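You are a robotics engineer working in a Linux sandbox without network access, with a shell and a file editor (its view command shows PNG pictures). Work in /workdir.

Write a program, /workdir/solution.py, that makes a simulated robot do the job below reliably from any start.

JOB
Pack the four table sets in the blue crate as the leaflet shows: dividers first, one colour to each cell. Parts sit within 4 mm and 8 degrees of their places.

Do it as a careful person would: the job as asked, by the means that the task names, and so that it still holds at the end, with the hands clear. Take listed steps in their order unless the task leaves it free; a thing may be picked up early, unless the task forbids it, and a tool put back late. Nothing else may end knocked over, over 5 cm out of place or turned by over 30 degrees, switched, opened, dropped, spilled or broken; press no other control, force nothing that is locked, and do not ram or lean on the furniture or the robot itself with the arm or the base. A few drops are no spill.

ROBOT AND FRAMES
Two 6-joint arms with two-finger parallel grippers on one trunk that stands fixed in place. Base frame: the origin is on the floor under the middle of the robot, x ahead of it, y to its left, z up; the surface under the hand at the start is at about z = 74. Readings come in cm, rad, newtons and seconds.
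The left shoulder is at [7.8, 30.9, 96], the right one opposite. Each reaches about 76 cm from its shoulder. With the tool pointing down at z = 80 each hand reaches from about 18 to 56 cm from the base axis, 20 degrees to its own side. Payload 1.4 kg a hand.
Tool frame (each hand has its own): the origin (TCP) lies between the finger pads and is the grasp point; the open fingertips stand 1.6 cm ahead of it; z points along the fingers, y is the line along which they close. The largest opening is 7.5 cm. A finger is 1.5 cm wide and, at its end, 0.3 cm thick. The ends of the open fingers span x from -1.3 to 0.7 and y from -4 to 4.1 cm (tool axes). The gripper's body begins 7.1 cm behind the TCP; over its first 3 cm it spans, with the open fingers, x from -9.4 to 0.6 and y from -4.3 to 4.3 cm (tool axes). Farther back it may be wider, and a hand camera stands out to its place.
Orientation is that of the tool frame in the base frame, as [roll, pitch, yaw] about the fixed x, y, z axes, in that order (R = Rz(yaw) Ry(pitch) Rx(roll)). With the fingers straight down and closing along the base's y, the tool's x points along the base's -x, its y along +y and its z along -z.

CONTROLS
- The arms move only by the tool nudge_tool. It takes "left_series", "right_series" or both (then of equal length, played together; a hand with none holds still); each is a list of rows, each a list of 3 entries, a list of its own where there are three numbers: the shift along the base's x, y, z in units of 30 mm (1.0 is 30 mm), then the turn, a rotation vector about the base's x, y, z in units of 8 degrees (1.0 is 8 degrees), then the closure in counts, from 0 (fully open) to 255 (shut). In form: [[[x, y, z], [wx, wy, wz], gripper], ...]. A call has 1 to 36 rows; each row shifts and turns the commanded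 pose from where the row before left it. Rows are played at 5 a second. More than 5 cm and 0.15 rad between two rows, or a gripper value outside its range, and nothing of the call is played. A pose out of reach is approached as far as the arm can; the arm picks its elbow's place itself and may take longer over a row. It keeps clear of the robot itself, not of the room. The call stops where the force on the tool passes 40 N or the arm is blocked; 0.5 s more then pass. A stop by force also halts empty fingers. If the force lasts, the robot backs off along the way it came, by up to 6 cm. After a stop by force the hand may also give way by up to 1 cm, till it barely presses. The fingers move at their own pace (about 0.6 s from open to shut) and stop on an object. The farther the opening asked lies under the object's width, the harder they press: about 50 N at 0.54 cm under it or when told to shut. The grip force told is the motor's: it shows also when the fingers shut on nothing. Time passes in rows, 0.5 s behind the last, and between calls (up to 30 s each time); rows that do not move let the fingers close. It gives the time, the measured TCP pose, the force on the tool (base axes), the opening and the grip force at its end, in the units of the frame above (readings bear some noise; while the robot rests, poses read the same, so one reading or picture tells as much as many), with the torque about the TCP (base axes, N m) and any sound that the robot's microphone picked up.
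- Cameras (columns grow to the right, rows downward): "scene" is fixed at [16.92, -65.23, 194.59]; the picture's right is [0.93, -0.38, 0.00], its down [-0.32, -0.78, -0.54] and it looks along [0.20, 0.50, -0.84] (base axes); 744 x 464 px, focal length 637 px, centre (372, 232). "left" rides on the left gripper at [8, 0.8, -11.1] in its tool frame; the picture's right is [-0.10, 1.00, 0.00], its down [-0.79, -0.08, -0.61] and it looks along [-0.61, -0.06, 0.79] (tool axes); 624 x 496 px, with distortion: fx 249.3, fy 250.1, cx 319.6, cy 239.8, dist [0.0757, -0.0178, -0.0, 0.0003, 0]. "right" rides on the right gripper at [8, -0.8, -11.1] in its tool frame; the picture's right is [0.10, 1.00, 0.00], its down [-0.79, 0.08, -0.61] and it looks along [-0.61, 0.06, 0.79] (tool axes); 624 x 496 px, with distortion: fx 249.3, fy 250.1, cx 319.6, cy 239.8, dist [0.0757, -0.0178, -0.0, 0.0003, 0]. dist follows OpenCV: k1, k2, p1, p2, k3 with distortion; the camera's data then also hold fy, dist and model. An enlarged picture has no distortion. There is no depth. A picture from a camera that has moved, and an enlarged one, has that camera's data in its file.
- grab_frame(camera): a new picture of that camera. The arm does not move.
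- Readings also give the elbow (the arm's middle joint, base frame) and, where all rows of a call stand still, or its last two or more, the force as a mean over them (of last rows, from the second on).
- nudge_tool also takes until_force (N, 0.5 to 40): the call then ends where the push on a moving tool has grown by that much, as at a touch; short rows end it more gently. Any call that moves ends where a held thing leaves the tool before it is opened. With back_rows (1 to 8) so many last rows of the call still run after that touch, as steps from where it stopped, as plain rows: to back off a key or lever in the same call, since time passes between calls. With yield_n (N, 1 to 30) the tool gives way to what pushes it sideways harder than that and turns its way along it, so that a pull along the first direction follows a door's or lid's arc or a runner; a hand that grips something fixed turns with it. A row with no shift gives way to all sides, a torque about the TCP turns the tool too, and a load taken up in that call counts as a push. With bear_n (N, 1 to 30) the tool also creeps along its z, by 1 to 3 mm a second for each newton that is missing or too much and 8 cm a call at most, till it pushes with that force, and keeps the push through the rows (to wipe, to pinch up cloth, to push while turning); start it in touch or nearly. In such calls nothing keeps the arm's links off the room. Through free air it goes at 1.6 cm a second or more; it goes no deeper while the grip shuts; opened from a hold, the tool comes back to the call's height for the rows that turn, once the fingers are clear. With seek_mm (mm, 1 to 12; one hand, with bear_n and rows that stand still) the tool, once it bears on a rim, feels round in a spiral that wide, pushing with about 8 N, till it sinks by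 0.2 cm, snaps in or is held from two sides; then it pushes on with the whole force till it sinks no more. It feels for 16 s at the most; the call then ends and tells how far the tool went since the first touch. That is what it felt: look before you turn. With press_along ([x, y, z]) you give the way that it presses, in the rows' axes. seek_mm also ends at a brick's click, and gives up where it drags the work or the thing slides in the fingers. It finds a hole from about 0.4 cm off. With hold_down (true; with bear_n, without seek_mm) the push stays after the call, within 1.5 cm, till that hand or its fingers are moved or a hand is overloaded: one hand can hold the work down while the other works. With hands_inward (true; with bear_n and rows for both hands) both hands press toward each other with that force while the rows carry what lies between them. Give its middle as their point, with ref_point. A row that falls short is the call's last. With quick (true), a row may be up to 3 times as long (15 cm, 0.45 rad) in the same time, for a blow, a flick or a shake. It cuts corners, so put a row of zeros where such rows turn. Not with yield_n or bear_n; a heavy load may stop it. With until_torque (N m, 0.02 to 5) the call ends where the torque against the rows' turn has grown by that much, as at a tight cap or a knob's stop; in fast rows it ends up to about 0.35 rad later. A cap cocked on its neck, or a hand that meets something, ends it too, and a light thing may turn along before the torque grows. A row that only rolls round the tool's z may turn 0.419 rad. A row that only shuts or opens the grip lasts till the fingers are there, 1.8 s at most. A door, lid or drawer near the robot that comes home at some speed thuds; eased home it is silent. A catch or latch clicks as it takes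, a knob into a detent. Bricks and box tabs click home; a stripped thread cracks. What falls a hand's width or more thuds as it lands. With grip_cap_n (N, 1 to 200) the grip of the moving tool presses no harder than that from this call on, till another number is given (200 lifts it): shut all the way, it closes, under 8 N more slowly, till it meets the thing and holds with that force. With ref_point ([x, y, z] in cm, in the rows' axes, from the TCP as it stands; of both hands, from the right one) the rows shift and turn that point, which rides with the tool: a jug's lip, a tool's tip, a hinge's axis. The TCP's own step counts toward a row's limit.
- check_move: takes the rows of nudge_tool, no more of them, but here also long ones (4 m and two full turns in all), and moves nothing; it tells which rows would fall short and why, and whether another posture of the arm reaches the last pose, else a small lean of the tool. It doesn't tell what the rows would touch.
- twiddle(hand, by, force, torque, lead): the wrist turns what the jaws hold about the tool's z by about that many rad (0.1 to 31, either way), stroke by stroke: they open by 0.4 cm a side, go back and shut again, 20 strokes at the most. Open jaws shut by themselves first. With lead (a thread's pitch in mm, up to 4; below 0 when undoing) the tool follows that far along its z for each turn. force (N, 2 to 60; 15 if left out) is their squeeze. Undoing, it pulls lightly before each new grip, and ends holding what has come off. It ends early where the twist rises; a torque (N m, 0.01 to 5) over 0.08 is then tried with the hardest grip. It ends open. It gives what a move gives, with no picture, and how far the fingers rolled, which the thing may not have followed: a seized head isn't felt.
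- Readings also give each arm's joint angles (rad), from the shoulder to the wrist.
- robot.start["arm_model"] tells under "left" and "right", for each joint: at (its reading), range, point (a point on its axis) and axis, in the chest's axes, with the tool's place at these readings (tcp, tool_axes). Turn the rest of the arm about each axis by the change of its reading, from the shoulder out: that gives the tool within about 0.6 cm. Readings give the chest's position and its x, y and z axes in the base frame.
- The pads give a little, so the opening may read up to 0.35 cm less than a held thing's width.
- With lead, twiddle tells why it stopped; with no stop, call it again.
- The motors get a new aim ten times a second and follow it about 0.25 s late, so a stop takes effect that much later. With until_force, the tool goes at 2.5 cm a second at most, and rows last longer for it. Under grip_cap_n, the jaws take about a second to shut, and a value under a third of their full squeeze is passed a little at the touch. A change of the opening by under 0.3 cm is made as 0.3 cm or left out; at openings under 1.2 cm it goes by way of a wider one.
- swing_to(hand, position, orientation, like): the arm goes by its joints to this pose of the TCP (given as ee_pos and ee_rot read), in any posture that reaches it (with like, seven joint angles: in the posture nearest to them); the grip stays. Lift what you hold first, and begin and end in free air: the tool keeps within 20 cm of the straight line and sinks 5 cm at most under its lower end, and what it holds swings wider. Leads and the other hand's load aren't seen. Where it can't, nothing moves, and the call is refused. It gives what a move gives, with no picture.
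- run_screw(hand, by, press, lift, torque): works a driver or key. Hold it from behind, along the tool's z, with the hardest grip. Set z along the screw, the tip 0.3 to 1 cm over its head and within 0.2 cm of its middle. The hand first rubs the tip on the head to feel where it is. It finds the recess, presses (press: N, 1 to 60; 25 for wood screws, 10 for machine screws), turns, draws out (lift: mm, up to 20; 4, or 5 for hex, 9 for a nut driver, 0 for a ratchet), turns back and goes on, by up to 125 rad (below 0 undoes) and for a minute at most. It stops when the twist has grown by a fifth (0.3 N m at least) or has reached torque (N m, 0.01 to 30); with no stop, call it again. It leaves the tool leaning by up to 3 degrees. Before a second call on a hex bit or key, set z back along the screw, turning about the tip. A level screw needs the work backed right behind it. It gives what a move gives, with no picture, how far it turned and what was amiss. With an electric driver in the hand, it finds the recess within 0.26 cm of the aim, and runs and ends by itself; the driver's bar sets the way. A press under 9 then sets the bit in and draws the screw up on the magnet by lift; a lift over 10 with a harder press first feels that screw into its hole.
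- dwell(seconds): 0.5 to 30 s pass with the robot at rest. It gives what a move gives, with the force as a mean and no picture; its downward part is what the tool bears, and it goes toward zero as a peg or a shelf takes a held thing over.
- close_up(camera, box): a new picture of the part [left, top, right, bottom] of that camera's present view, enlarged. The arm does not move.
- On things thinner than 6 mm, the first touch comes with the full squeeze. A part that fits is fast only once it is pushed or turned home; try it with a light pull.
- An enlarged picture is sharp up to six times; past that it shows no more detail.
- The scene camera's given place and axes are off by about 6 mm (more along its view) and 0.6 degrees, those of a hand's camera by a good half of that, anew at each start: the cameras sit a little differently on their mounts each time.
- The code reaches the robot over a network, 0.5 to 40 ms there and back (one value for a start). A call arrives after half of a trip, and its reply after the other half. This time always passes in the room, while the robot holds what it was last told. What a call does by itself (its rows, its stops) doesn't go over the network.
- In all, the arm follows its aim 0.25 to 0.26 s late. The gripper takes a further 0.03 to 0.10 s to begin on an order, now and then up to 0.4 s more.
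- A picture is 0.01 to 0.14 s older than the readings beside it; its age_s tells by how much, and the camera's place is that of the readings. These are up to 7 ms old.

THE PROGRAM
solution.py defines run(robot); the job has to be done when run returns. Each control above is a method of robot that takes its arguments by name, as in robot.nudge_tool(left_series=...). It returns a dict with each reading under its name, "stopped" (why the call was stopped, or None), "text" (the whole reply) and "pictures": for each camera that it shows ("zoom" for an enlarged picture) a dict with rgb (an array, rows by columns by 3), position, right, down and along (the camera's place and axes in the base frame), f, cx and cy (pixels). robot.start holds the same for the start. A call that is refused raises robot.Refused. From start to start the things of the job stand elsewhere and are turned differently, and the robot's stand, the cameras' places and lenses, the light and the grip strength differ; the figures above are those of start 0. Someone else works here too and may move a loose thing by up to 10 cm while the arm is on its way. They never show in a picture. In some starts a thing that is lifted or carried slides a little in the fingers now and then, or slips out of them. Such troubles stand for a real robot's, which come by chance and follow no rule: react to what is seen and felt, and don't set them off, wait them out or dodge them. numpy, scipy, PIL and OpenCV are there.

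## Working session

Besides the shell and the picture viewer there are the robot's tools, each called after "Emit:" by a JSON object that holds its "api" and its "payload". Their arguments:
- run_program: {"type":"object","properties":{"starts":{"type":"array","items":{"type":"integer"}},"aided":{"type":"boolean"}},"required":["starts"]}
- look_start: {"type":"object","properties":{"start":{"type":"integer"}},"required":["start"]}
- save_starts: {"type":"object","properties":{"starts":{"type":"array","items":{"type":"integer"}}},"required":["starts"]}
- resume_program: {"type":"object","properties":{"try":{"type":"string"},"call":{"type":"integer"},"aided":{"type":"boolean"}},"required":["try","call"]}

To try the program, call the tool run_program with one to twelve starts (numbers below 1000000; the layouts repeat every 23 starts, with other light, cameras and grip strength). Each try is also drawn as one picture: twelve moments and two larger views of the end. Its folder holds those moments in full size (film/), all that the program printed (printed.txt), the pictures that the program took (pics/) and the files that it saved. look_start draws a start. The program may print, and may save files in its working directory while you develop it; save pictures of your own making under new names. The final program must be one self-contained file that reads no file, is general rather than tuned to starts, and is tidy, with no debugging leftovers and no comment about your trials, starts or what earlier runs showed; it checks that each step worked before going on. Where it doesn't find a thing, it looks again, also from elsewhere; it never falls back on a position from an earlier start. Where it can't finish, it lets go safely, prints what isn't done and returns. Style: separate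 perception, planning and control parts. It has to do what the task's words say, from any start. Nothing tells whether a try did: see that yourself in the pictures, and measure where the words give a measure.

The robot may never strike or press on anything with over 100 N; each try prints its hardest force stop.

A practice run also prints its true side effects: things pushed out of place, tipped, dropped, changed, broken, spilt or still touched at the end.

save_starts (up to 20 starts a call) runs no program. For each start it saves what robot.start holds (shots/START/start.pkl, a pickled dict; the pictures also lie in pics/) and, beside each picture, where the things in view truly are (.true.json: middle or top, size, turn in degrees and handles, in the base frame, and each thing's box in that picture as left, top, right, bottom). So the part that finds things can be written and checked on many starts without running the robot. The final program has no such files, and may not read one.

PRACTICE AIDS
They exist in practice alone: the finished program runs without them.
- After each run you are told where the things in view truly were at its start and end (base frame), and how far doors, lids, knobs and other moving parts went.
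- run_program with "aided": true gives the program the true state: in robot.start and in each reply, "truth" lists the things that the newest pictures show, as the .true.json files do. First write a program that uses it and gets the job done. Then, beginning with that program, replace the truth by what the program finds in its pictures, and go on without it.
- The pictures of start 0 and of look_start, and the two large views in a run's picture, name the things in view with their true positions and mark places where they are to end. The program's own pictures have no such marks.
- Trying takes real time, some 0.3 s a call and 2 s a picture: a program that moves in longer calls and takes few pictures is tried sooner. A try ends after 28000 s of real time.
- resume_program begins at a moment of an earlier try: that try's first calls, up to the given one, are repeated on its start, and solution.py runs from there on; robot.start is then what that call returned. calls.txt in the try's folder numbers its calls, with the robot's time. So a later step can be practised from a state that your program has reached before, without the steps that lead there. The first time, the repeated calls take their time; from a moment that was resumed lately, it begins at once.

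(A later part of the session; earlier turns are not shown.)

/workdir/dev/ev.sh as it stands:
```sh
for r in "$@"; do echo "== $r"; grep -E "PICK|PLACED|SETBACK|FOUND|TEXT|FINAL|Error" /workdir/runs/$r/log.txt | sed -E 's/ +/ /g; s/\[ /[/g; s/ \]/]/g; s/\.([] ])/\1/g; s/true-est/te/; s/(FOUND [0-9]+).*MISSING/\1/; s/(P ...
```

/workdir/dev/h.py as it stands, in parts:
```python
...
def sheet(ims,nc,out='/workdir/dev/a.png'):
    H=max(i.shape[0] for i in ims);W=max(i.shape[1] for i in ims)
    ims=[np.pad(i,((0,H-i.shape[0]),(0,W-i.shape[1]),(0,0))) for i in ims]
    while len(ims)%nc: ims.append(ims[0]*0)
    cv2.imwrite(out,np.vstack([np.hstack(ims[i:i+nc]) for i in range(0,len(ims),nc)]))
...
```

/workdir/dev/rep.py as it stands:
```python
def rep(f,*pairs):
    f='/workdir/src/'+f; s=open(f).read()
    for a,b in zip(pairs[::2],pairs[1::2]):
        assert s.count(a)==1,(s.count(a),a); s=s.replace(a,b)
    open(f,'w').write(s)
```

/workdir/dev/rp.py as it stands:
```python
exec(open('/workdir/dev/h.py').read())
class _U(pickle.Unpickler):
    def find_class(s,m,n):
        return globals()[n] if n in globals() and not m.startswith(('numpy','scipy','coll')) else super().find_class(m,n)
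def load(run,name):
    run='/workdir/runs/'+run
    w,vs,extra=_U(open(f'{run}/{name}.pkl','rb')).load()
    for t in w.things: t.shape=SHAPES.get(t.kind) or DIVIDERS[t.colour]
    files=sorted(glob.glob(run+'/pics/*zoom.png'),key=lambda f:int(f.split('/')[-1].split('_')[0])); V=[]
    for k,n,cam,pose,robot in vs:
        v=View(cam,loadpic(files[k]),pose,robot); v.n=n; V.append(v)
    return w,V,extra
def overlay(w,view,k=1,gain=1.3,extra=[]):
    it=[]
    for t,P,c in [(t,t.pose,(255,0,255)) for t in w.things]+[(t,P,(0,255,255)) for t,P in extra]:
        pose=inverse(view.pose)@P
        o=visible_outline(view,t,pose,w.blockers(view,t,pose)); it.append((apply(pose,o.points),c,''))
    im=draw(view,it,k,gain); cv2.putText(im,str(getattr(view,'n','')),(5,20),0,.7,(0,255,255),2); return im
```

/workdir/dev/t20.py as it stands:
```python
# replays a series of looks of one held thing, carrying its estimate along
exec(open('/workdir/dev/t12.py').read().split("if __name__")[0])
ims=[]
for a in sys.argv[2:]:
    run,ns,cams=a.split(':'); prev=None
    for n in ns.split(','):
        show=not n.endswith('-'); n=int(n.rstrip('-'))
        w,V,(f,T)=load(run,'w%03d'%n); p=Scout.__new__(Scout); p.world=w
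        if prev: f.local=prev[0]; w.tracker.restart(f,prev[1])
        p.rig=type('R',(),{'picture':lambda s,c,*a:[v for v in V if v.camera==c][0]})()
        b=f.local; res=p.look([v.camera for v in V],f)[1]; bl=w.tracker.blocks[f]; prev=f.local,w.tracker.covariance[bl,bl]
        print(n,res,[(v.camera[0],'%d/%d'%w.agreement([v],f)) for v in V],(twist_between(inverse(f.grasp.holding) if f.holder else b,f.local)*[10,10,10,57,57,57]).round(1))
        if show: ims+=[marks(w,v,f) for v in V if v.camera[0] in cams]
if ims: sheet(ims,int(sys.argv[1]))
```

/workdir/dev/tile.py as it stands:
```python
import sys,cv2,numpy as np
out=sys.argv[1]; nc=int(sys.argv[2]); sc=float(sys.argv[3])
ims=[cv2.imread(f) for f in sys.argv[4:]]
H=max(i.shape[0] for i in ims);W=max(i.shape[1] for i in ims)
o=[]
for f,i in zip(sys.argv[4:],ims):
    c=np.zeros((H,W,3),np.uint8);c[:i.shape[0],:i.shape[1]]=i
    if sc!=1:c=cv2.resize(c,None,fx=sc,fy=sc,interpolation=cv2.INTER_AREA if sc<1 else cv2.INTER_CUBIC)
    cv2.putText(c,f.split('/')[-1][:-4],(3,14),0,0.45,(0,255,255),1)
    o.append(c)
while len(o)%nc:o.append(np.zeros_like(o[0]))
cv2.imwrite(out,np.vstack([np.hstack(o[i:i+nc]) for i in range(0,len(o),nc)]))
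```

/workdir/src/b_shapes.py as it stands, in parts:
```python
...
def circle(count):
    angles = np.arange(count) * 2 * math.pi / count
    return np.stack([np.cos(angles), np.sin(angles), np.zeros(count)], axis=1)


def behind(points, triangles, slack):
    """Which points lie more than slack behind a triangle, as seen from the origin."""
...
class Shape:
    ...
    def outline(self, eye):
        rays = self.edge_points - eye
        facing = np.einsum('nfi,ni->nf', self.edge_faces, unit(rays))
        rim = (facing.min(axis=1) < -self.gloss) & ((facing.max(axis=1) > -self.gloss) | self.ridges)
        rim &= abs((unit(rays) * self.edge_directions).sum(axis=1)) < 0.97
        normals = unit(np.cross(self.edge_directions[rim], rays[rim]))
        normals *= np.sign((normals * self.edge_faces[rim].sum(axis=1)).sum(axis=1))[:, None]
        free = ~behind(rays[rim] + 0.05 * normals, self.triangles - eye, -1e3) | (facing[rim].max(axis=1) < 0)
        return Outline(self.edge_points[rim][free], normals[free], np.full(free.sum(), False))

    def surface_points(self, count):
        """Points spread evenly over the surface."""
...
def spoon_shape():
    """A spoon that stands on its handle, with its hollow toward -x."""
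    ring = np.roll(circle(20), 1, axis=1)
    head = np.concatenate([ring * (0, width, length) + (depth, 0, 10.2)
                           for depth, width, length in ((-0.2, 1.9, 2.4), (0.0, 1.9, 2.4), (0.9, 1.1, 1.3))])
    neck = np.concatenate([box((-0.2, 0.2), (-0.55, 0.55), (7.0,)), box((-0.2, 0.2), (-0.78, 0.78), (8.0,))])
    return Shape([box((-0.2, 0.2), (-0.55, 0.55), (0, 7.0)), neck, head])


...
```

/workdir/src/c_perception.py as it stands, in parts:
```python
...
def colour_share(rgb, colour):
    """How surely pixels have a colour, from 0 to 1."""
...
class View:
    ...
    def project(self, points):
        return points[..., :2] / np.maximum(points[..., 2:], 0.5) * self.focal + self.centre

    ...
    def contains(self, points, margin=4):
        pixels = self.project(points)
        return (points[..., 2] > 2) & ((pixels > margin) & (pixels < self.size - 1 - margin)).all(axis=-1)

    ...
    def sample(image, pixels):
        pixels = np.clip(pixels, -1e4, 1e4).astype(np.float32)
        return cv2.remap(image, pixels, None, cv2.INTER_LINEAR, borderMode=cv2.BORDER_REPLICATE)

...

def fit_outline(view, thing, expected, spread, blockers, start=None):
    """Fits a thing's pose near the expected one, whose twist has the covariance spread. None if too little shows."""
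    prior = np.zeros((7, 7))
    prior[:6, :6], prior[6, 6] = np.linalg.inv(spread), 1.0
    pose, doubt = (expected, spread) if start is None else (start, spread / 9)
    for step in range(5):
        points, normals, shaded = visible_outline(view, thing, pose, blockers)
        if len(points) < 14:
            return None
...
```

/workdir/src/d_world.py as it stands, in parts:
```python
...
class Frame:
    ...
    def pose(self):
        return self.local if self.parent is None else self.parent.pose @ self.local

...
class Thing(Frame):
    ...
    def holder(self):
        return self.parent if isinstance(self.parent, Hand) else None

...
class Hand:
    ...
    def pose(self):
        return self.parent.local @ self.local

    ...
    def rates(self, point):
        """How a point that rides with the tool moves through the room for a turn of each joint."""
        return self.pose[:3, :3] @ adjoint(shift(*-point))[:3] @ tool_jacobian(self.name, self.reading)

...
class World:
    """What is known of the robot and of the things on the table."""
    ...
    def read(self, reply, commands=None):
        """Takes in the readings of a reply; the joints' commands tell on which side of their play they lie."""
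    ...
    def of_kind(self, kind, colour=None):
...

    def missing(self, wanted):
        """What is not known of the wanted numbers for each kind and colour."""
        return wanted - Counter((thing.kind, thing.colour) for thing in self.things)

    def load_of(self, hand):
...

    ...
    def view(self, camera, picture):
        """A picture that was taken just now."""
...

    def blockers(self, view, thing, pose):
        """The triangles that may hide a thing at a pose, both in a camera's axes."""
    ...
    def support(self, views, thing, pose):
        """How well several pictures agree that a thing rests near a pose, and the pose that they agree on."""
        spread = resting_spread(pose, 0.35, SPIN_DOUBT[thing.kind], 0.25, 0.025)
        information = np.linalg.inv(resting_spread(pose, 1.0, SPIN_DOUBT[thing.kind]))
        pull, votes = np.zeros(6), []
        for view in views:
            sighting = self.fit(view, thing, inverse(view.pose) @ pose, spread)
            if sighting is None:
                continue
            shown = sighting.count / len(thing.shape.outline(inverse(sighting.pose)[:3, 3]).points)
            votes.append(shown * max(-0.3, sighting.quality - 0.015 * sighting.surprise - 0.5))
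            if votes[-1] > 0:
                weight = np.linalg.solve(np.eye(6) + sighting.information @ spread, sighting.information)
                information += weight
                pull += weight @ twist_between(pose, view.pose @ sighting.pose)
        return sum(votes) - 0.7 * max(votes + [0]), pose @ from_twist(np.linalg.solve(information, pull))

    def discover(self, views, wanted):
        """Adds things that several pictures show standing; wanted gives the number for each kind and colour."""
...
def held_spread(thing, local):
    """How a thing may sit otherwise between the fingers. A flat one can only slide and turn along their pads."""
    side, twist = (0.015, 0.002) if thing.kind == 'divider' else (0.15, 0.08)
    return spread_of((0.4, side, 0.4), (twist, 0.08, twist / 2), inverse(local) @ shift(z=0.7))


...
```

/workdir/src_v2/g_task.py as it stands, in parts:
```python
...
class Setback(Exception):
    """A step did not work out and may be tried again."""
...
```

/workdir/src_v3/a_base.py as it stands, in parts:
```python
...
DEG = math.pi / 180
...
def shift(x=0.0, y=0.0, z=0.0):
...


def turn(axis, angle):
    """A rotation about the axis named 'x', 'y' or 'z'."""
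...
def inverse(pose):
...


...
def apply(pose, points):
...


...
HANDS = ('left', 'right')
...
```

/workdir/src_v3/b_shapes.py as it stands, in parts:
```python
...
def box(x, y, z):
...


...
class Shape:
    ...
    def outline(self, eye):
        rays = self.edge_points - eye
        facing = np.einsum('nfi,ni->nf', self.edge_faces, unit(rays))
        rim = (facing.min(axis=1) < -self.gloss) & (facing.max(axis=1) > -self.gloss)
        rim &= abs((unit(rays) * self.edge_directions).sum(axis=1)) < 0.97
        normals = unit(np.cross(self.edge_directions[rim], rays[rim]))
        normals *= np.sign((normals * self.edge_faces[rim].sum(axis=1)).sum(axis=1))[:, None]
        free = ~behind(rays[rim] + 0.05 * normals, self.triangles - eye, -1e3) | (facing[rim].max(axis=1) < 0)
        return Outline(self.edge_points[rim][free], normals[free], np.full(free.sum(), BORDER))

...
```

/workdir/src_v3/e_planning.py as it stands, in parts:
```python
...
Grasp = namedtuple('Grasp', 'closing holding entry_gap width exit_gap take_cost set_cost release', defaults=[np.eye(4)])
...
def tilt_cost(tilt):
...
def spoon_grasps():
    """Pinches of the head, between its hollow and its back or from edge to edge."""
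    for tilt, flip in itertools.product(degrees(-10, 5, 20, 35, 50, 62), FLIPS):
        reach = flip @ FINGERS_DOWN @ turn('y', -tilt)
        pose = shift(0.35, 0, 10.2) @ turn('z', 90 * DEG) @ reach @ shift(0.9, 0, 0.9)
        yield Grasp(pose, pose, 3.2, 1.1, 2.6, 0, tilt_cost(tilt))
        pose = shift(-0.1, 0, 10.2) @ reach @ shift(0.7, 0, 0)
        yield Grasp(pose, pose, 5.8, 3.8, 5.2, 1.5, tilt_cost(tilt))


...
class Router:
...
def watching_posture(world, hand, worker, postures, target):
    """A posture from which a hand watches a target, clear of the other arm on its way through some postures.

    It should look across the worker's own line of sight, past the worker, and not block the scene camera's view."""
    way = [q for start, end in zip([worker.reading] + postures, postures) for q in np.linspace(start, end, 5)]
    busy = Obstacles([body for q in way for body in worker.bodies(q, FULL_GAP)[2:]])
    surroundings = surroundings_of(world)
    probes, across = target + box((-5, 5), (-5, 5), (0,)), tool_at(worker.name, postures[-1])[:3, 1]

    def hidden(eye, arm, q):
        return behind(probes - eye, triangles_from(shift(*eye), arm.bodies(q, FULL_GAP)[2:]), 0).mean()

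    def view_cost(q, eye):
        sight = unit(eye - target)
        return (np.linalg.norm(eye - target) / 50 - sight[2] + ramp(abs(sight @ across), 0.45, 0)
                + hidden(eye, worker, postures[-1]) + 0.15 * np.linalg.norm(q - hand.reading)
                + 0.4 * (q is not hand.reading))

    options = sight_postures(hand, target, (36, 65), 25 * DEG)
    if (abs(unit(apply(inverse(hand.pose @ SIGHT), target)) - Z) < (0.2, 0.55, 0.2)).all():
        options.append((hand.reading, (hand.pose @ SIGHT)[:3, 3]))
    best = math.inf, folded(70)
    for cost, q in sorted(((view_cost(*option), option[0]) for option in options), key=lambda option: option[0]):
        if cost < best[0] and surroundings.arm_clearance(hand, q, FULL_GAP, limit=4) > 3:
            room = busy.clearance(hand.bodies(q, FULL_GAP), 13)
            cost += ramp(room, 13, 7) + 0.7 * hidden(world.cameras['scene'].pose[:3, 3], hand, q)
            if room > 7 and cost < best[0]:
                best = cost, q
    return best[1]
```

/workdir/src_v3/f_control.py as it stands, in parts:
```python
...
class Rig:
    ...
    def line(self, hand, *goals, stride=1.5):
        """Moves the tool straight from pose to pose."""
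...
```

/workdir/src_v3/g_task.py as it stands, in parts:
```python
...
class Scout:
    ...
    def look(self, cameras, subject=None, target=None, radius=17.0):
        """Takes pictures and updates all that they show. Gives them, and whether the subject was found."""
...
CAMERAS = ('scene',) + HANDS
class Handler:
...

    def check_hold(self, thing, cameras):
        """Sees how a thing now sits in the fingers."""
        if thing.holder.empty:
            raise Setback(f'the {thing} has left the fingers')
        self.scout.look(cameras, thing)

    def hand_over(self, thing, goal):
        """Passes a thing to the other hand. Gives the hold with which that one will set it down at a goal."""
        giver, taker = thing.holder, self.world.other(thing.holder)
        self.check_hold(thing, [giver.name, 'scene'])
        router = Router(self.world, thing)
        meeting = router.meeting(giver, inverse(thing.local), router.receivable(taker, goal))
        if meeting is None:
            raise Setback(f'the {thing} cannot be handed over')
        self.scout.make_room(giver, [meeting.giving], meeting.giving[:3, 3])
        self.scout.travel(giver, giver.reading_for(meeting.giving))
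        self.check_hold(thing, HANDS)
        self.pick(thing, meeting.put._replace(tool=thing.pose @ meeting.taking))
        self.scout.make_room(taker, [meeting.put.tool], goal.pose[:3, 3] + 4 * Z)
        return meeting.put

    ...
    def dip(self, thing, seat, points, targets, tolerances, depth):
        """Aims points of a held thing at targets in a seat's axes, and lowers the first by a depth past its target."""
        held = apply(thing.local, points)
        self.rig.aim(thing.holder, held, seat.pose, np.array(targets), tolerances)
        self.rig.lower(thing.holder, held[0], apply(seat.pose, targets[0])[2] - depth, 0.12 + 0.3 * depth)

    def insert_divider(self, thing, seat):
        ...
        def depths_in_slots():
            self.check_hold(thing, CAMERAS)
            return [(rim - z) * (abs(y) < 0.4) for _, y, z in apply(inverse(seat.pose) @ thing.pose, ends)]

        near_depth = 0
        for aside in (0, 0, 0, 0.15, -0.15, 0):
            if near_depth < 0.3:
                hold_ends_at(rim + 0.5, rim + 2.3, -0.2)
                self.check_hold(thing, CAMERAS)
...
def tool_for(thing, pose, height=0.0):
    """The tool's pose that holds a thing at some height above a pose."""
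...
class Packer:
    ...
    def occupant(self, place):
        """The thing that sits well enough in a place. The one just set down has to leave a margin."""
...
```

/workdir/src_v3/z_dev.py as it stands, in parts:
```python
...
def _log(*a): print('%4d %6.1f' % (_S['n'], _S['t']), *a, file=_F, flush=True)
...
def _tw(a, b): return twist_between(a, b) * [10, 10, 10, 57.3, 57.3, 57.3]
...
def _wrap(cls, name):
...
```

View /workdir/dev/a.png

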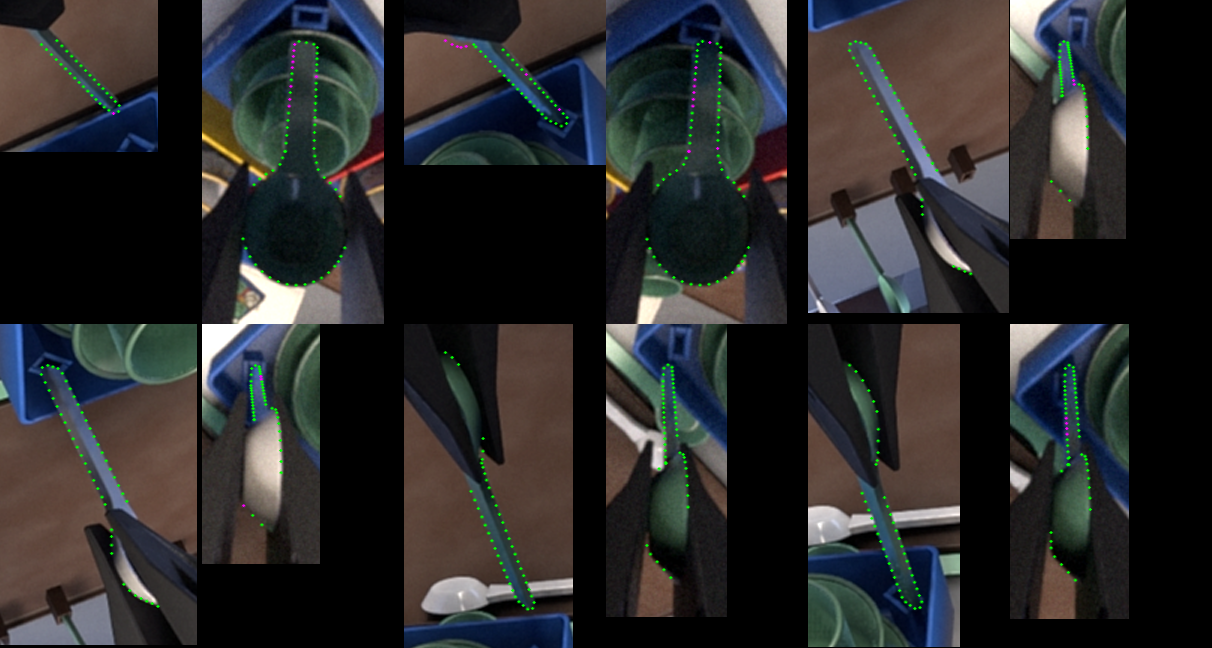

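```bash
cd /workdir; cat > /tmp/e.py <<'EOF'
exec(open('/workdir/dev/rep.py').read())
rep('b_shapes.py', "(0, 7.0)), neck, head])", "(0, 7.0)), neck, head], ridged=True)")
EOF
python3 /tmp/e.py; PAD=30 K=2.2 python3 dev/t20.py 4 019_start2:607-,611-:lr 019_start2:668-,672,680-,692-,698-:lr 019_start2:829-,833:lr
cat > dev/t21.py <<'EOF'
# replays the first discovery of runs
exec(open('/workdir/dev/rp.py').read())
for run in sys.argv[1:]:
    f=sorted(glob.glob(f'runs/{run}/d*.pkl'))[0]; w,V,a=load(run,f[-8:-4]); t0=time.time(); w.discover(V,*a)
    st=run.split('start')[1]; T={}
    for g in glob.glob(f'shots/{st}/pics/*.true.json'):
        j=json.load(open(g)); j=j.get('things') if isinstance(j,dict) else j
        T.update({(x['name'],tuple(x['centre'])):x for x in j if 'centre' in x})
    c=[x for x in T.values() if x['name']=='blue crate'][0]; C=shift(*c['centre'][:2],74)@turn('z',(c['yaw']+90)*DEG)@inverse(w.crate.pose)
    errs=[(round(min([np.linalg.norm(apply(C,t.middle)-x['centre']) for x in T.values() if x['name'].startswith(t.colour) and x['name'].endswith(t.kind)]+[99]),1),str(t)) for t in w.things]
    print(run,'%.0fs'%(time.time()-t0),'missing',dict(w.missing(a[0])),'worst',sorted(errs)[-2:])
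EOF
ls -d runs/*/d0[0-4]*.pkl | cut -d/ -f2 | uniq | tr '\n' ' '; python3 dev/t21.py $(ls -d runs/01[5-9]*/d0[0-4]*.pkl | cut -d/ -f2 | uniq)
```

```text
607 True [('l', '46/48'), ('r', '55/65')] [ 0.1 -1.7  0.7 -1.2  0.1  1.2]
611 True [('s', '0/0'), ('l', '50/55'), ('r', '49/65')] [ 0.2 -1.9  0.8 -1.2 -0.1  1.5]
668 True [('l', '59/61'), ('r', '50/61')] [ 3.7  0.8  0.4  0.9 -2.5  3.2]
672 True [('s', '0/0'), ('l', '60/64'), ('r', '44/60')] [ 4.3  1.   0.8  1.2 -2.8  3.4]
680 True [('s', '0/0'), ('l', '60/61'), ('r', '43/60')] [ 4.2  0.9  0.9  1.3 -2.7  3.4]
692 True [('s', '0/0'), ('l', '60/62'), ('r', '52/61')] [ 4.3  0.7  0.7  0.9 -2.7  3.3]
698 True [('s', '0/0'), ('l', '61/63'), ('r', '46/60')] [ 4.6  0.7  0.9  1.1 -2.8  3.1]
829 True [('l', '58/60'), ('r', '55/68')] [ 4.2  0.6 -0.2  0.4 -2.7  0.8]
833 True [('s', '0/0'), ('l', '55/58'), ('r', '52/70')] [ 4.1  0.4  0.1  0.2 -2.8  1.9]
015_start1 015_start3 016_start12 016_start7 017_start12 017_start7 018_start13 018_start2 019_start2 019_start4 015_start1 11s missing {} worst [(np.float64(12.2), 'green spoon'), (np.float64(17.5), 'green bowl')]
015_start3 11s missing {('spoon', 'white'): 1} worst [(np.float64(16.9), 'green bowl'), (np.float64(43.5), 'white spoon')]
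016_start12 11s missing {} worst [(np.float64(11.0), 'green spoon'), (np.float64(16.8), 'green bowl')]
016_start7 11s missing {('divider', 'red'): 1} worst [(np.float64(11.7), 'green spoon'), (np.float64(17.4), 'green bowl')]
017_start12 11s missing {('divider', 'red'): 1} worst [(np.float64(11.6), 'green spoon'), (np.float64(17.0), 'green bowl')]
017_start7 11s missing {('divider', 'red'): 1} worst [(np.float64(12.4), 'green spoon'), (np.float64(17.7), 'green bowl')]
018_start13 11s missing {} worst [(np.float64(11.2), 'green spoon'), (np.float64(16.9), 'green bowl')]
018_start2 11s missing {} worst [(np.float64(11.6), 'green spoon'), (np.float64(17.1), 'green bowl')]
019_start2 12s missing {} worst [(np.float64(11.5), 'green spoon'), (np.float64(16.9), 'green bowl')]
019_start4 11s missing {('divider', 'red'): 1, ('bowl', 'white'): 1} worst [(np.float64(11.9), 'green spoon'), (np.float64(17.0), 'green bowl')]
```

View /workdir/dev/a.png

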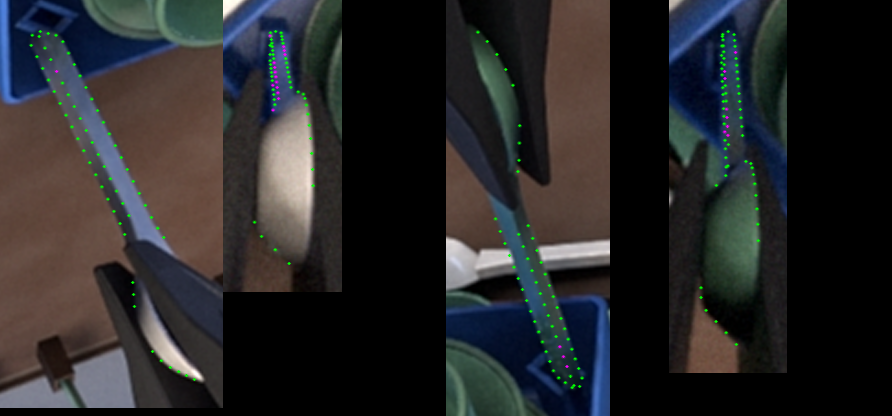

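```bash
cd /workdir; cat > /tmp/e.py <<'EOF'
exec(open('/workdir/dev/rep.py').read())
rep('b_shapes.py', '''        rim = (facing.min(axis=1) < -self.gloss) & ((facing.max(axis=1) > -self.gloss) | self.ridges)
''', '''        rim = (facing.min(axis=1) < -self.gloss) & (facing.max(axis=1) > -self.gloss)
        rim |= self.ridges & (facing.max(axis=1) < -0.3)
''')
EOF
python3 /tmp/e.py; cat > /tmp/b.py <<'EOF'
exec(open('/workdir/dev/rp.py').read())
o=World.support
def sup(w,V,t,p):
    r=o(w,V,t,p)
    if t.kind=='spoon' and r[0]>0.05: print(str(t),r[1][:3,3].round(0),'%.2f'%r[0],end='; ')
    return r
World.support=sup
run='015_start3'
f=sorted(glob.glob(f'runs/{run}/d*.pkl'))[0]; w,V,a=load(run,f[-8:-4]); w.discover(V,*a)
print(); print([(str(t),t.pose[:3,3]) for t in w.of_kind('spoon')])
sheet([overlay(w,v,.55) for v in V[5:]],3)
EOF
python3 /tmp/b.py
```

```text
green spoon [ 39. -36.  74.] 1.06; green spoon [ 34. -36.  74.] 1.04; green spoon [ 45. -36.  74.] 1.10; white spoon [ 34. -36.  74.] 1.17; white spoon [ 39. -36.  74.] 1.24; white spoon [66. 26. 74.] 0.06; 
[('white spoon', array([ 39.33, -35.85,  74.4 ])), ('white spoon', array([ 33.75, -36.29,  74.4 ])), ('green spoon', array([ 44.89, -35.73,  74.4 ]))]
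```

View /workdir/dev/a.png

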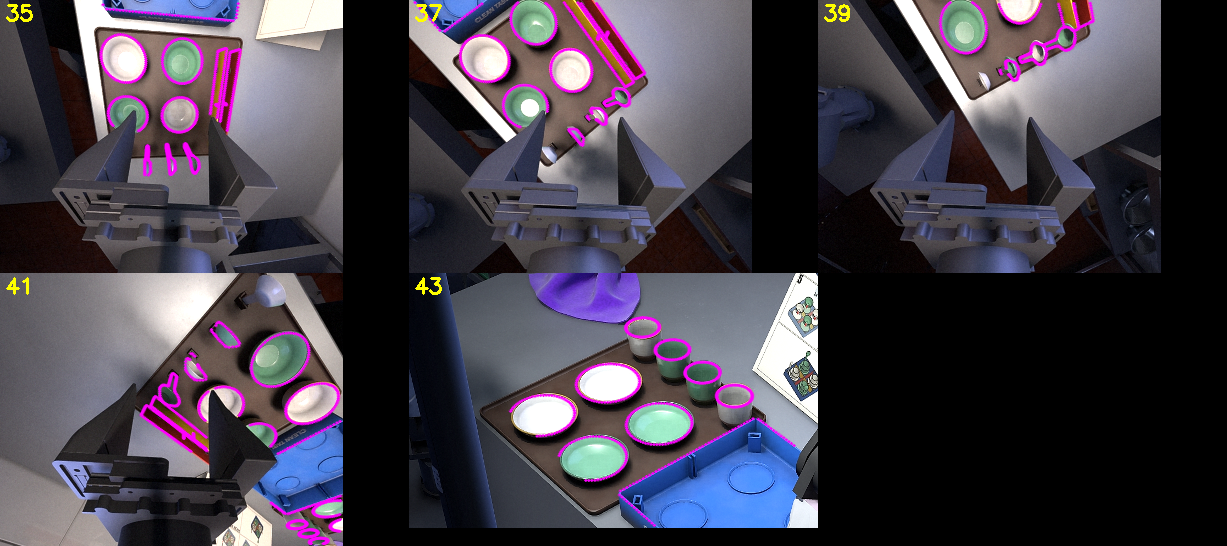

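```bash
cd /workdir; cat > /tmp/e.py <<'EOF'
exec(open('/workdir/dev/rep.py').read())
rep('d_world.py', '''            votes.append(shown * max(-0.3, sighting.quality - 0.015 * sighting.surprise - 0.5))
''', '''            filled = colour_fill(view, thing, sighting.pose, self.blockers(view, thing, sighting.pose))
            votes.append(shown * max(-0.3, min(sighting.quality - 0.015 * sighting.surprise, filled + 0.2) - 0.5))
''',
'''    side, twist = (0.015, 0.002) if thing.kind == 'divider' else (0.15, 0.08)
''', '''    side, twist = {'divider': (0.015, 0.002), 'spoon': (0.08, 0.03)}.get(thing.kind, (0.15, 0.08))
''', "(twist, 0.08, twist / 2)", "(twist, 0.08, min(twist, 0.04))")
rep('c_perception.py', '''def fit_outline(view, thing,''', '''def colour_fill(view, thing, pose, blockers):
    """The share of a thing's visible part that has its colour."""
    points = apply(pose, thing.shape.surface_points(48))
    points = points[view.contains(points) & ~behind(points, blockers, 0.25)]
    return colour_share(view.sample(view.rgb, view.project(points)[None]), thing.colour).mean() if len(points) else 0.5


def fit_outline(view, thing,''')
rep('e_planning.py', '''        yield Grasp(pose, pose, 3.2, 1.1, 2.6, 0, tilt_cost(tilt))
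''', '''        yield Grasp(pose, shift(-0.42) @ turn('y', 2.6 * DEG) @ pose, 3.2, 1.1, 2.6, 0, tilt_cost(tilt))
''', "5.2, 1.5, tilt_cost(tilt))", "5.2, 2.5, tilt_cost(tilt))",
"target + box((-5, 5), (-5, 5), (0,)), tool_at", "target + np.vstack([0 * Z, 3.5 * circle(6)]), tool_at",
"+ hidden(eye, worker, postures[-1]) +", "+ 2 * hidden(eye, worker, postures[-1]) +")
rep('g_task.py', '''    def check_hold(self, thing, cameras):
        """Sees how a thing now sits in the fingers."""
        if thing.holder.empty:
            raise Setback(f'the {thing} has left the fingers')
        self.scout.look(cameras, thing)
''', '''    def check_hold(self, thing, cameras):
        """Sees how a thing now sits in the fingers. True if the pictures tell it."""
        if thing.holder.empty:
            raise Setback(f'the {thing} has left the fingers')
        return self.scout.look(cameras, thing, radius=13 if thing.kind == 'spoon' else 17)[1]
''', '''        self.check_hold(thing, HANDS)
        self.dip(thing, seat, [0 * Z], [0 * Z], (0.08, 0.08, 0.1), 0.15)
''', '''        self.check_hold(thing, CAMERAS)
        self.dip(thing, seat, [0 * Z], [0 * Z], (0.08, 0.08, 0.1), 0.03)
''', "0.12 + 0.3 * depth)", "0.2 + 0.2 * depth)",
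'''            self.check_hold(thing, CAMERAS)
            self.dip(thing, seat, [0 * Z], [(x, y, rim)], (0.06, 0.06, 0.1), 1.0)
            if (inverse(seat.pose) @ thing.pose)[2, 3] < rim - 0.5:
                self.rig.line(hand, tool_for(thing, seat.pose, 1.8), tool_for(thing, seat.pose, -0.1), stride=0.7)
                return
''', '''            self.check_hold(thing, CAMERAS)
            self.dip(thing, seat, [0 * Z], [(x, y, rim)], (0.06, 0.06, 0.1), 0.9)
            if (inverse(seat.pose) @ thing.pose)[2, 3] < rim - 0.45:
                self.rig.line(hand, tool_for(thing, seat.pose, 1.8), tool_for(thing, seat.pose), stride=0.7)
                if self.check_hold(thing, HANDS) and np.linalg.norm((thing.pose - seat.pose)[:2, 3]) < 0.6:
                    return
''')
EOF
python3 /tmp/e.py; python3 /tmp/b.py; cat dev/x1.py; cat > dev/x3.py <<'EOF'
_MAXSB = 1
_ls = leaflet_steps
@_wrap(Packer, 'open_places')
def _(o, p): return [q for q in p.steps[-1] if not p.occupant(q)]
@_wrap(Handler, 'dip')
def _(o, p, t, seat, *a):
    o(p, t, seat, *a); _log('DIPPED', _tw(seat.pose, t.pose).round(1))
@_wrap(Rig, 'lower')
def _(o, rig, h, point, height, tol):
    t = rig.world.load_of(h)
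    if t: r = h.rates(point)[:, 1]; a = apply(h.pose, point); a = a - r / r[2] * (a[2] - height - .9); _log('AIMED', apply(inverse(rig.world.crate.pose), a))
    o(rig, h, point, height, tol)
EOF
sh dev/build.sh dev/x3.py
```

```text
green spoon [ 34. -36.  74.] 0.62; green spoon [ 45. -36.  74.] 1.08; white spoon [ 34. -36.  74.] 0.29; white spoon [ 39. -36.  74.] 1.05; white spoon [66. 26. 74.] 0.06; 
[('green spoon', array([ 44.89, -35.73,  74.4 ])), ('white spoon', array([ 39.19, -35.76,  74.4 ])), ('green spoon', array([ 33.57, -35.88,  74.4 ]))]
_ls=leaflet_steps
@_wrap(Packer,'open_places')
def _(o,p): return [q for q in o(p) if q.kind=='divider']
2206 solution.py
```

Emit:
{"api": "run_program", "payload": {"starts": [16,3], "aided": true}}

```text
start 16: the program ran to its end; ended at 368 s after 210 calls; force stops 0; side effects: none; picture: runs/020_start16/film.png
truly, at the start (base frame, cm): blue crate middle [54.4, 26.9, 76.3], turned -90.0 degrees; yellow divider middle [60.3, -5.0, 76.5], turned -91.0 degrees; red divider middle [63.6, -5.1, 76.5], turned -91.0 degrees; white side dish middle [39.7, 64.2, 75.6], turned -90.0 degrees; white soup bowl middle [38.4, 4.6, 76.7], turned -91.0 degrees; white tasting cup middle [62.5, 68.5, 77.2], turned -90.0 degrees; white soup spoon middle [36.7, -17.6, 80.7], turned -91.0 degrees; green side dish middle [39.7, 50.7, 75.6], turned -90.0 degrees; green soup bowl middle [38.3, -7.2, 76.7], turned -91.0 degrees; green tasting cup middle [62.5, 60.7, 77.2], turned -90.0 degrees; green soup spoon middle [42.3, -17.7, 80.7], turned -91.0 degrees; white side dish middle [52.2, 64.2, 75.6], turned -90.0 degrees; white soup bowl middle [50.5, -7.3, 76.7], turned -91.0 degrees; white tasting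 cup middle [62.5, 45.1, 77.2], turned -90.0 degrees; white soup spoon middle [47.9, -17.7, 80.7], turned -91.0 degrees; green side dish middle [52.2, 50.7, 75.6], turned -90.0 degrees
truly, at the end (base frame, cm): blue crate middle [54.4, 26.9, 76.3], turned -90.0 degrees; yellow divider middle [60.3, -5.0, 76.5], turned -91.0 degrees; red divider middle [63.6, -5.1, 76.5], turned -91.0 degrees; white side dish middle [39.7, 64.2, 75.6], turned -90.0 degrees; white soup bowl middle [38.4, 4.6, 76.7], turned -91.0 degrees; white tasting cup middle [62.5, 68.5, 77.2], turned -90.0 degrees; white soup spoon middle [43.0, 38.1, 80.7], turned 47.0 degrees; green side dish middle [39.7, 50.7, 75.6], turned -90.0 degrees; green soup bowl middle [38.3, -7.2, 76.7], turned -91.0 degrees; green tasting cup middle [62.5, 60.7, 77.2], turned -90.0 degrees; green soup spoon middle [42.3, -17.7, 80.7], turned -91.0 degrees; white side dish middle [52.2, 64.2, 75.6], turned -90.0 degrees; white soup bowl middle [50.5, -7.3, 76.7], turned -91.0 degrees; white tasting cup middle [62.5, 45.1, 77.2], turned -90.0 degrees; white soup spoon middle [65.7, 15.6, 80.7], turned -137.0 degrees; green side dish middle [52.2, 50.7, 75.6], turned -90.0 degrees
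Setback: the green spoon is out of reach.
on.py", line 2106, in <lambda>
    orig = getattr(cls, name); setattr(cls, name, lambda *a, **k: f(orig, *a, **k))
                                                                  ~^^^^^^^^^^^^^^^
  File "solution.py", line 2167, in _
    if _S['sb'] > _MAXSB: raise RuntimeError('too many setbacks')
                          ^^^^^^^^^^^^^^^^^^^^^^^^^^^^^^^^^^^^^^^
RuntimeError: too many setbacks

real 594 s cpu 28

start 3: the program ran to its end; ended at 223 s after 108 calls; force stops 0; side effects: sets spoon0 is still touched; picture: runs/020_start3/film.png
truly, at the start (base frame, cm): blue crate middle [39.5, 7.0, 76.3], turned -90.0 degrees; yellow divider middle [51.5, -24.0, 76.5], turned -90.0 degrees; red divider middle [54.8, -24.0, 76.5], turned -90.0 degrees; white side dish middle [29.7, 44.2, 75.6], turned -90.0 degrees; white soup bowl middle [29.5, -14.5, 76.7], turned -90.0 degrees; white tasting cup middle [52.5, 48.5, 77.2], turned -90.0 degrees; white soup spoon middle [28.0, -36.8, 80.7], turned -90.0 degrees; green side dish middle [29.7, 30.7, 75.6], turned -90.0 degrees; green soup bowl middle [29.5, -26.3, 76.7], turned -90.0 degrees; green tasting cup middle [52.5, 40.7, 77.2], turned -90.0 degrees; green soup spoon middle [33.6, -36.8, 80.7], turned -90.0 degrees; white side dish middle [42.2, 44.2, 75.6], turned -90.0 degrees; white soup bowl middle [41.7, -26.3, 76.7], turned -90.0 degrees; white tasting cup middle [52.5, 25.1, 77.2], turned -90.0 degrees; white soup spoon middle [39.2, -36.8, 80.7], turned -90.0 degrees; green side dish middle [42.2, 30.7, 75.6], turned -90.0 degrees
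truly, at the end (base frame, cm): blue crate middle [40.4, 11.2, 85.7], turned -72.0 degrees; yellow divider middle [51.6, -24.0, 76.5], turned -90.0 degrees; red divider middle [54.9, -24.0, 76.5], turned -90.0 degrees; white side dish middle [29.7, 44.5, 75.6], turned -89.0 degrees; white soup bowl middle [29.6, -14.5, 76.7], turned -90.0 degrees; white tasting cup middle [52.5, 49.1, 77.2], turned -89.0 degrees; white soup spoon middle [30.9, 3.9, 96.4], turned -1.0 degrees; green side dish middle [29.9, 31.0, 75.6], turned -89.0 degrees; green soup bowl middle [29.6, -26.3, 76.7], turned -90.0 degrees; green tasting cup middle [52.6, 41.3, 77.2], turned -89.0 degrees; green soup spoon middle [33.8, -36.8, 80.7], turned -90.0 degrees; white side dish middle [42.2, 44.7, 75.6], turned -89.0 degrees; white soup bowl middle [41.8, -26.3, 76.7], turned -90.0 degrees; white tasting cup middle [52.8, 25.7, 77.2], turned -89.0 degrees; white soup spoon middle [38.7, -36.8, 80.7], turned -90.0 degrees; green side dish middle [42.4, 31.2, 75.6], turned -89.0 degrees
Setback: the fingers were kept from the green spoon.
on.py", line 2106, in <lambda>
    orig = getattr(cls, name); setattr(cls, name, lambda *a, **k: f(orig, *a, **k))
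                                                                  ~^^^^^^^^^^^^^^^
  File "solution.py", line 2167, in _
    if _S['sb'] > _MAXSB: raise RuntimeError('too many setbacks')
                          ^^^^^^^^^^^^^^^^^^^^^^^^^^^^^^^^^^^^^^^
RuntimeError: too many setbacks

real 350 s cpu 24
```

```bash
cd /workdir; sed -i 's/FINAL|Error"/FINAL|DIPPED|^[A-Za-z]*Error"/; s/grep -E/grep -v "^    " \/workdir\/runs\/$r\/log.txt | grep -E/; s/" \/workdir\/runs\/$r\/log.txt | sed/" | sed/; s/awk .\/PICK\//awk '"'"'\/PICK|DIPPED\//' dev/ev.sh; sh dev/ev.sh 020_start16 020_start3 | cut -c1-330
```

```text
== 020_start16
35 FOUND 17 {('divider', 'red'): 1, ('cup', 'white'): 1}
42 FOUND 18 {('cup', 'white'): 1}
50 FOUND 19 {}
50 SETBACK the green spoon is out of reach
53 PICK wspo9 r c2.6 off-0.7 tilt35 lean-2 elbow1.91 | 72 DIPPED [-2.7 0.4 20.4 -0.5 0.5 -1.3] | 79 PLACED wspo9 [-0.4 -0.1 -0.2] tilt0.4 misfit0.31 te [0.8 -0.4 0.2] tilt0/0
80 PICK wspo9 l c2.5 off-0.5 tilt50 lean-0 elbow1.81 | 99 DIPPED [3.1 -0.9 31 -0.1 0.4 0.5] | 112 DIPPED [-1.3 -0.6 23.8 0.2 1.5 0.6] | 119 PLACED wspo9 [-0.1 0.2 0.2] tilt0.3 misfit0.82 te [0.3 -0.5 -0.3] tilt1/0
120 PICK gspo7 r c3.1 off-0.7 tilt35 lean-1 elbow1.62 | 141 DIPPED [-1.3 -1.1 21.2 -0.1 0.3 -0.2] | 148 PLACED gspo7 [-0 0.4 -0.1] tilt0.5 misfit0.22 
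149 PICK gspo7 l c2.5 off-0.5 tilt50 lean-0 elbow1.84 | 170 DIPPED [-0.1 1.2 23.7 0.4 1.2 -0.7] | 177 PLACED gspo7 [0.5 -0.3 0.2] tilt1.4 misfit0.62 
178 PICK wspo11 l c0.5 off0.3 tilt35 lean-1 elbow1.04 | 203 DIPPED [1.2 -0.4 24 0.4 -0.1 -0.5] | 210 PLACED wspo11 [0.5 -0.7 -0.1] tilt1.6 misfit0.29 te [0.1 -0.8 0.2] tilt1/1
210 SETBACK the green spoon is out of reach
too setbacks
== 020_start3
44 FOUND 19 {}
45 PICK gspo12 r c0.0 off0.3 tilt6 lean-0 elbow1.64 | 61 SETBACK the fingers were kept from the green spoon
63 PICK wspo7 r c0.0 off0.3 tilt6 lean0 elbow2.38 | 85 DIPPED [-0.6 0.1 20.3 -0 1 -0.5] | 92 PLACED wspo7 [-0.6 -0.1 0] tilt2.2 misfit0.51 te [-1.1 -0.6 0.2] tilt2/2
93 PICK wspo7 l c0.0 off0.3 tilt6 lean-2 elbow1.53 | 108 TEXT stopped in row 30 (left hand): the arm was blocked; the commanded pose is now the measured one ['stops so far: 1', 'stopped in row 30 (left hand): the arm was blocked; the commanded pose is now the measured one']
108 SETBACK the left arm was stopped: stopped in row 30 (left hand): the arm was blocked; the commanded pose is now the measured one
too setbacks
```

```bash
cd /workdir; L(){ awk -v a=$2 -v b=$3 '$1>=a && $1<=b' runs/$1/log.txt | sed -E 's/ +/ /g; s/\[ /[/g; s/ \]/]/g' | cut -d' ' -f2,4- | cut -c1-150; echo; }; L 020_start3 45 61; L 020_start3 93 107; L 020_start16 90 99;  L 020_start16 66 72; python3 dev/tile.py dev/a.png 2 0.5 runs/020_start3/ov049.jpg runs/020_start3/ov050.jpg runs/020_start3/ov097.jpg $(ls runs/020_start3/film/* | tail -1)
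```

```text
45 move l [11.74 -26.38 0.49] miss [1. -0.4 -0.1] dq [6 -1 0 -5 3 14] F [2 6 2] 7.5
45 PICK gspo12 right cost 0.0 [44.6 -35.97 74.4] off 0.3 tilt 6 lean -0 elbow 1.64
47 move r [6.75 -2.67 -9.67] miss [-10. 4.1 8.2] dq [0 -19 0 50 -10 -10] F [-8 3 4] 3.15
48 look True r:0/0,50/60 | d [-2.8 1. 0. 1.9 6. 9.9] 
49 move r [1.76 -0.61 -3.73] miss [-22.8 3.4 28.3] dq [1 -44 -24 146 10 -12] F [-4 -1 15] 3.12
51 look True r:0/0,32/44 s:0/0,40/53 | d [-1. -2.7 -0.7 -0.7 0.2 1.8] 
52 move r [3. -0.2 -0.56] miss [-29.3 2.6 6.8] dq [-1 -4 1 122 21 -3] F [-3 -1 7] 3.12
53 move r [2.99 -0.21 -0.54] miss [-29.7 2.6 5.5] dq [0 0 0 123 24 -2] F [0 -2 7] 3.12
54 move r [2.97 -0.26 -0.55] miss [-29.8 2.6 5.5] dq [-1 0 0 124 22 -3] F [-1 -1 6] 3.12
55 move r [2.98 -0.26 -0.55] miss [-29.7 2.8 5.5] dq [0 0 0 124 24 0] F [0 -1 6] 3.12
56 move r [2.97 -0.28 -0.55] miss [-29.7 3. 5.5] dq [0 0 0 123 21 -3] F [-1 -1 6] 3.13
57 move r [2.97 -0.3 -0.55] miss [-29.8 3. 5.7] dq [-1 0 0 124 20 -3] F [0 -1 6] 3.13
58 move r [2.98 -0.3 -0.55] miss [-29.7 3.2 5.5] dq [0 0 0 124 21 -2] F [-3 0 6] 3.13
59 move r [2.97 -0.32 -0.56] miss [-29.7 3.4 5.6] dq [0 0 0 124 19 -2] F [-3 0 5] 3.13
60 move r [-1.02 0.23 -3.21] miss [-8.7 2. 11.3] dq [-1 -20 -1 51 -2 -2] F [-8 1 7] 3.13
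61 move r [-0.41 0.09 -1.13] miss [1.8 1. 11.1] dq [0 -24 -9 19 -8 0] F [-4 0 10] 3.1
61 SETBACK the fingers were kept from the green spoon

93 move r [0.1 -19.39 6.34] miss [0.6 -0.9 -0.7] dq [0 2 -4 0 7 -2] F [5 -2 2] 7.5
93 PICK wspo7 left cost 0.0 [28.13 -3.54 74.4] off 0.3 tilt 6 lean -2 elbow 1.53
94 move l [-3.54 -31.09 -13.93] miss [0.9 2.4 11.7] dq [-8 -16 -22 39 -7 -3] F [-5 9 6] 3.17
95 look True l:62/64,37/50 | d [-1.9 4.1 2. 4.4 -3.3 -5.5] true-est [1. -0.8 -1.9] tilt 4/5 
96 move l [-0.37 -1.55 -4.14] miss [1.8 12.4 40.7] dq [-11 -73 -41 118 19 -13] F [2 0 23] 3.15
98 look True l:71/74,37/48 s:39/39,0/0 | d [-0.3 0.8 0.6 -0.5 -0.1 0.8] true-est [2.3 -1.6 -2.6] tilt 4/4 
99 move l [0.28 -2.02 -0.15] miss [1.5 4.1 2.8] dq [-7 -9 4 9 3 -3] F [-2 3 2] 3.18
100 move l [-0.12 -0.42 0.] miss [1.8 -2. -0.2] dq [-1 0 1 -11 1 0] F [0 1 1] 3.18
101 move l [-0.18 0.21 0.01] miss [-1.2 0.7 -0.] dq [1 0 0 5 -2 0] F [-1 2 0] 3.18
102 move l [-0.61 0.93 -4.51] miss [-1.2 1.6 -2.2] dq [0 5 2 3 -1 -1] F [-1 0 2] 3.18
103 grip 0 -> 0.92 60.4
104 move l [0.15 -0.54 6.57] miss [-6.3 -3.2 -16.5] dq [-3 25 27 -33 -51 -3] F [0 1 -10] 0.94
104 PUT wspo7 [-11.05 11.05 0.4] cost 0.0 elbow 2.37
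105 move l [0.53 22.44 1.22] miss [7.1 -101.3 82.3] dq [99 -98 -82 -195 -412 -125] F [-13 -18 21] 2.4
107 look False l:4/126,26/74 r:0/30,44/80 | d [2.2 17.5 -2.5 8.1 -1.6 -0.6] true-est [-5.8 -21.5 14.4] tilt 52/33 

91 look True l:18/18,65/66 r:64/67,40/51 | d [0. -0.8 0.1 -0.4 -0.8 1.7] true-est [0.7 -0.1 -0.7] tilt 1/1 
92 move l [0.22 -0.3 -2.37] miss [-2.9 -1.5 -5.8] dq [4 9 -2 10 3 2] F [-4 1 3] 3.56
95 look True s:26/26,25/25 l:31/34,66/67 r:42/43,43/46 | d [-0.6 -0. 0.2 0.2 1. 0.9] true-est [0.7 -0. -1.6] tilt 2/2 
96 move l [0.4 -0.22 0.3] miss [-0.2 0.7 -0.4] dq [-1 -1 3 -1 1 1] F [1 0 2] 3.56
97 move l [0.01 -0.07 0.04] miss [0. 0.3 -0.1] dq [-1 2 -3 3 -2 0] F [-4 0 1] 3.56
97 AIMED [11.05 -11.03 3.4]
98 move l [-0.24 0.03 -1.38] miss [2.4 -1.4 9.9] dq [2 -16 1 -6 0 -1] F [-7 1 4] 3.56
99 move l [-0.18 0.02 -1.] miss [2.1 -0.4 9.7] dq [0 -15 -1 -2 -2 0] F [-9 1 5] 3.56
99 DIPPED [3.1 -0.9 31. -0.1 0.4 0.5]

66 move r [-0.43 0.18 -3.] miss [-1.7 -0.1 -2.7] dq [2 -1 11 -6 0 2] F [10 11 1] 3.6
69 look True s:74/74,28/29 l:91/91,33/34 r:134/137,66/68 | d [-0.9 0.1 -0.1 0. -0.2 -1.3] true-est [1.1 0.4 -0.1] tilt 0/1 
70 move r [0.29 0.19 0.16] miss [-0.3 0. -0.6] dq [0 2 -2 2 -1 0] F [2 2 0] 3.6
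71 move r [0.1 -0.07 0.01] miss [0.4 -0.4 0.2] dq [-1 -1 0 0 0 0] F [4 4 1] 3.6
71 AIMED [-11.01 -11.09 3.4]
72 move r [-0.13 -0.16 -1.33] miss [-0.8 0.8 -1.3] dq [2 -3 12 -13 0 0] F [-5 -6 0] 3.6
72 DIPPED [-2.7 0.4 20.4 -0.5 0.5 -1.3]
[ WARN:0@0.008] global loadsave.cpp:275 findDecoder imread_('runs/020_start3/ov049.jpg'): can't open/read file: check file path/integrity
Traceback (most recent call last):
  File "/workdir/dev/tile.py", line 4, in <module>
    H=max(i.shape[0] for i in ims);W=max(i.shape[1] for i in ims)
  File "/workdir/dev/tile.py", line 4, in <genexpr>
    H=max(i.shape[0] for i in ims);W=max(i.shape[1] for i in ims)
          ^^^^^^^
AttributeError: 'NoneType' object has no attribute 'shape'
```

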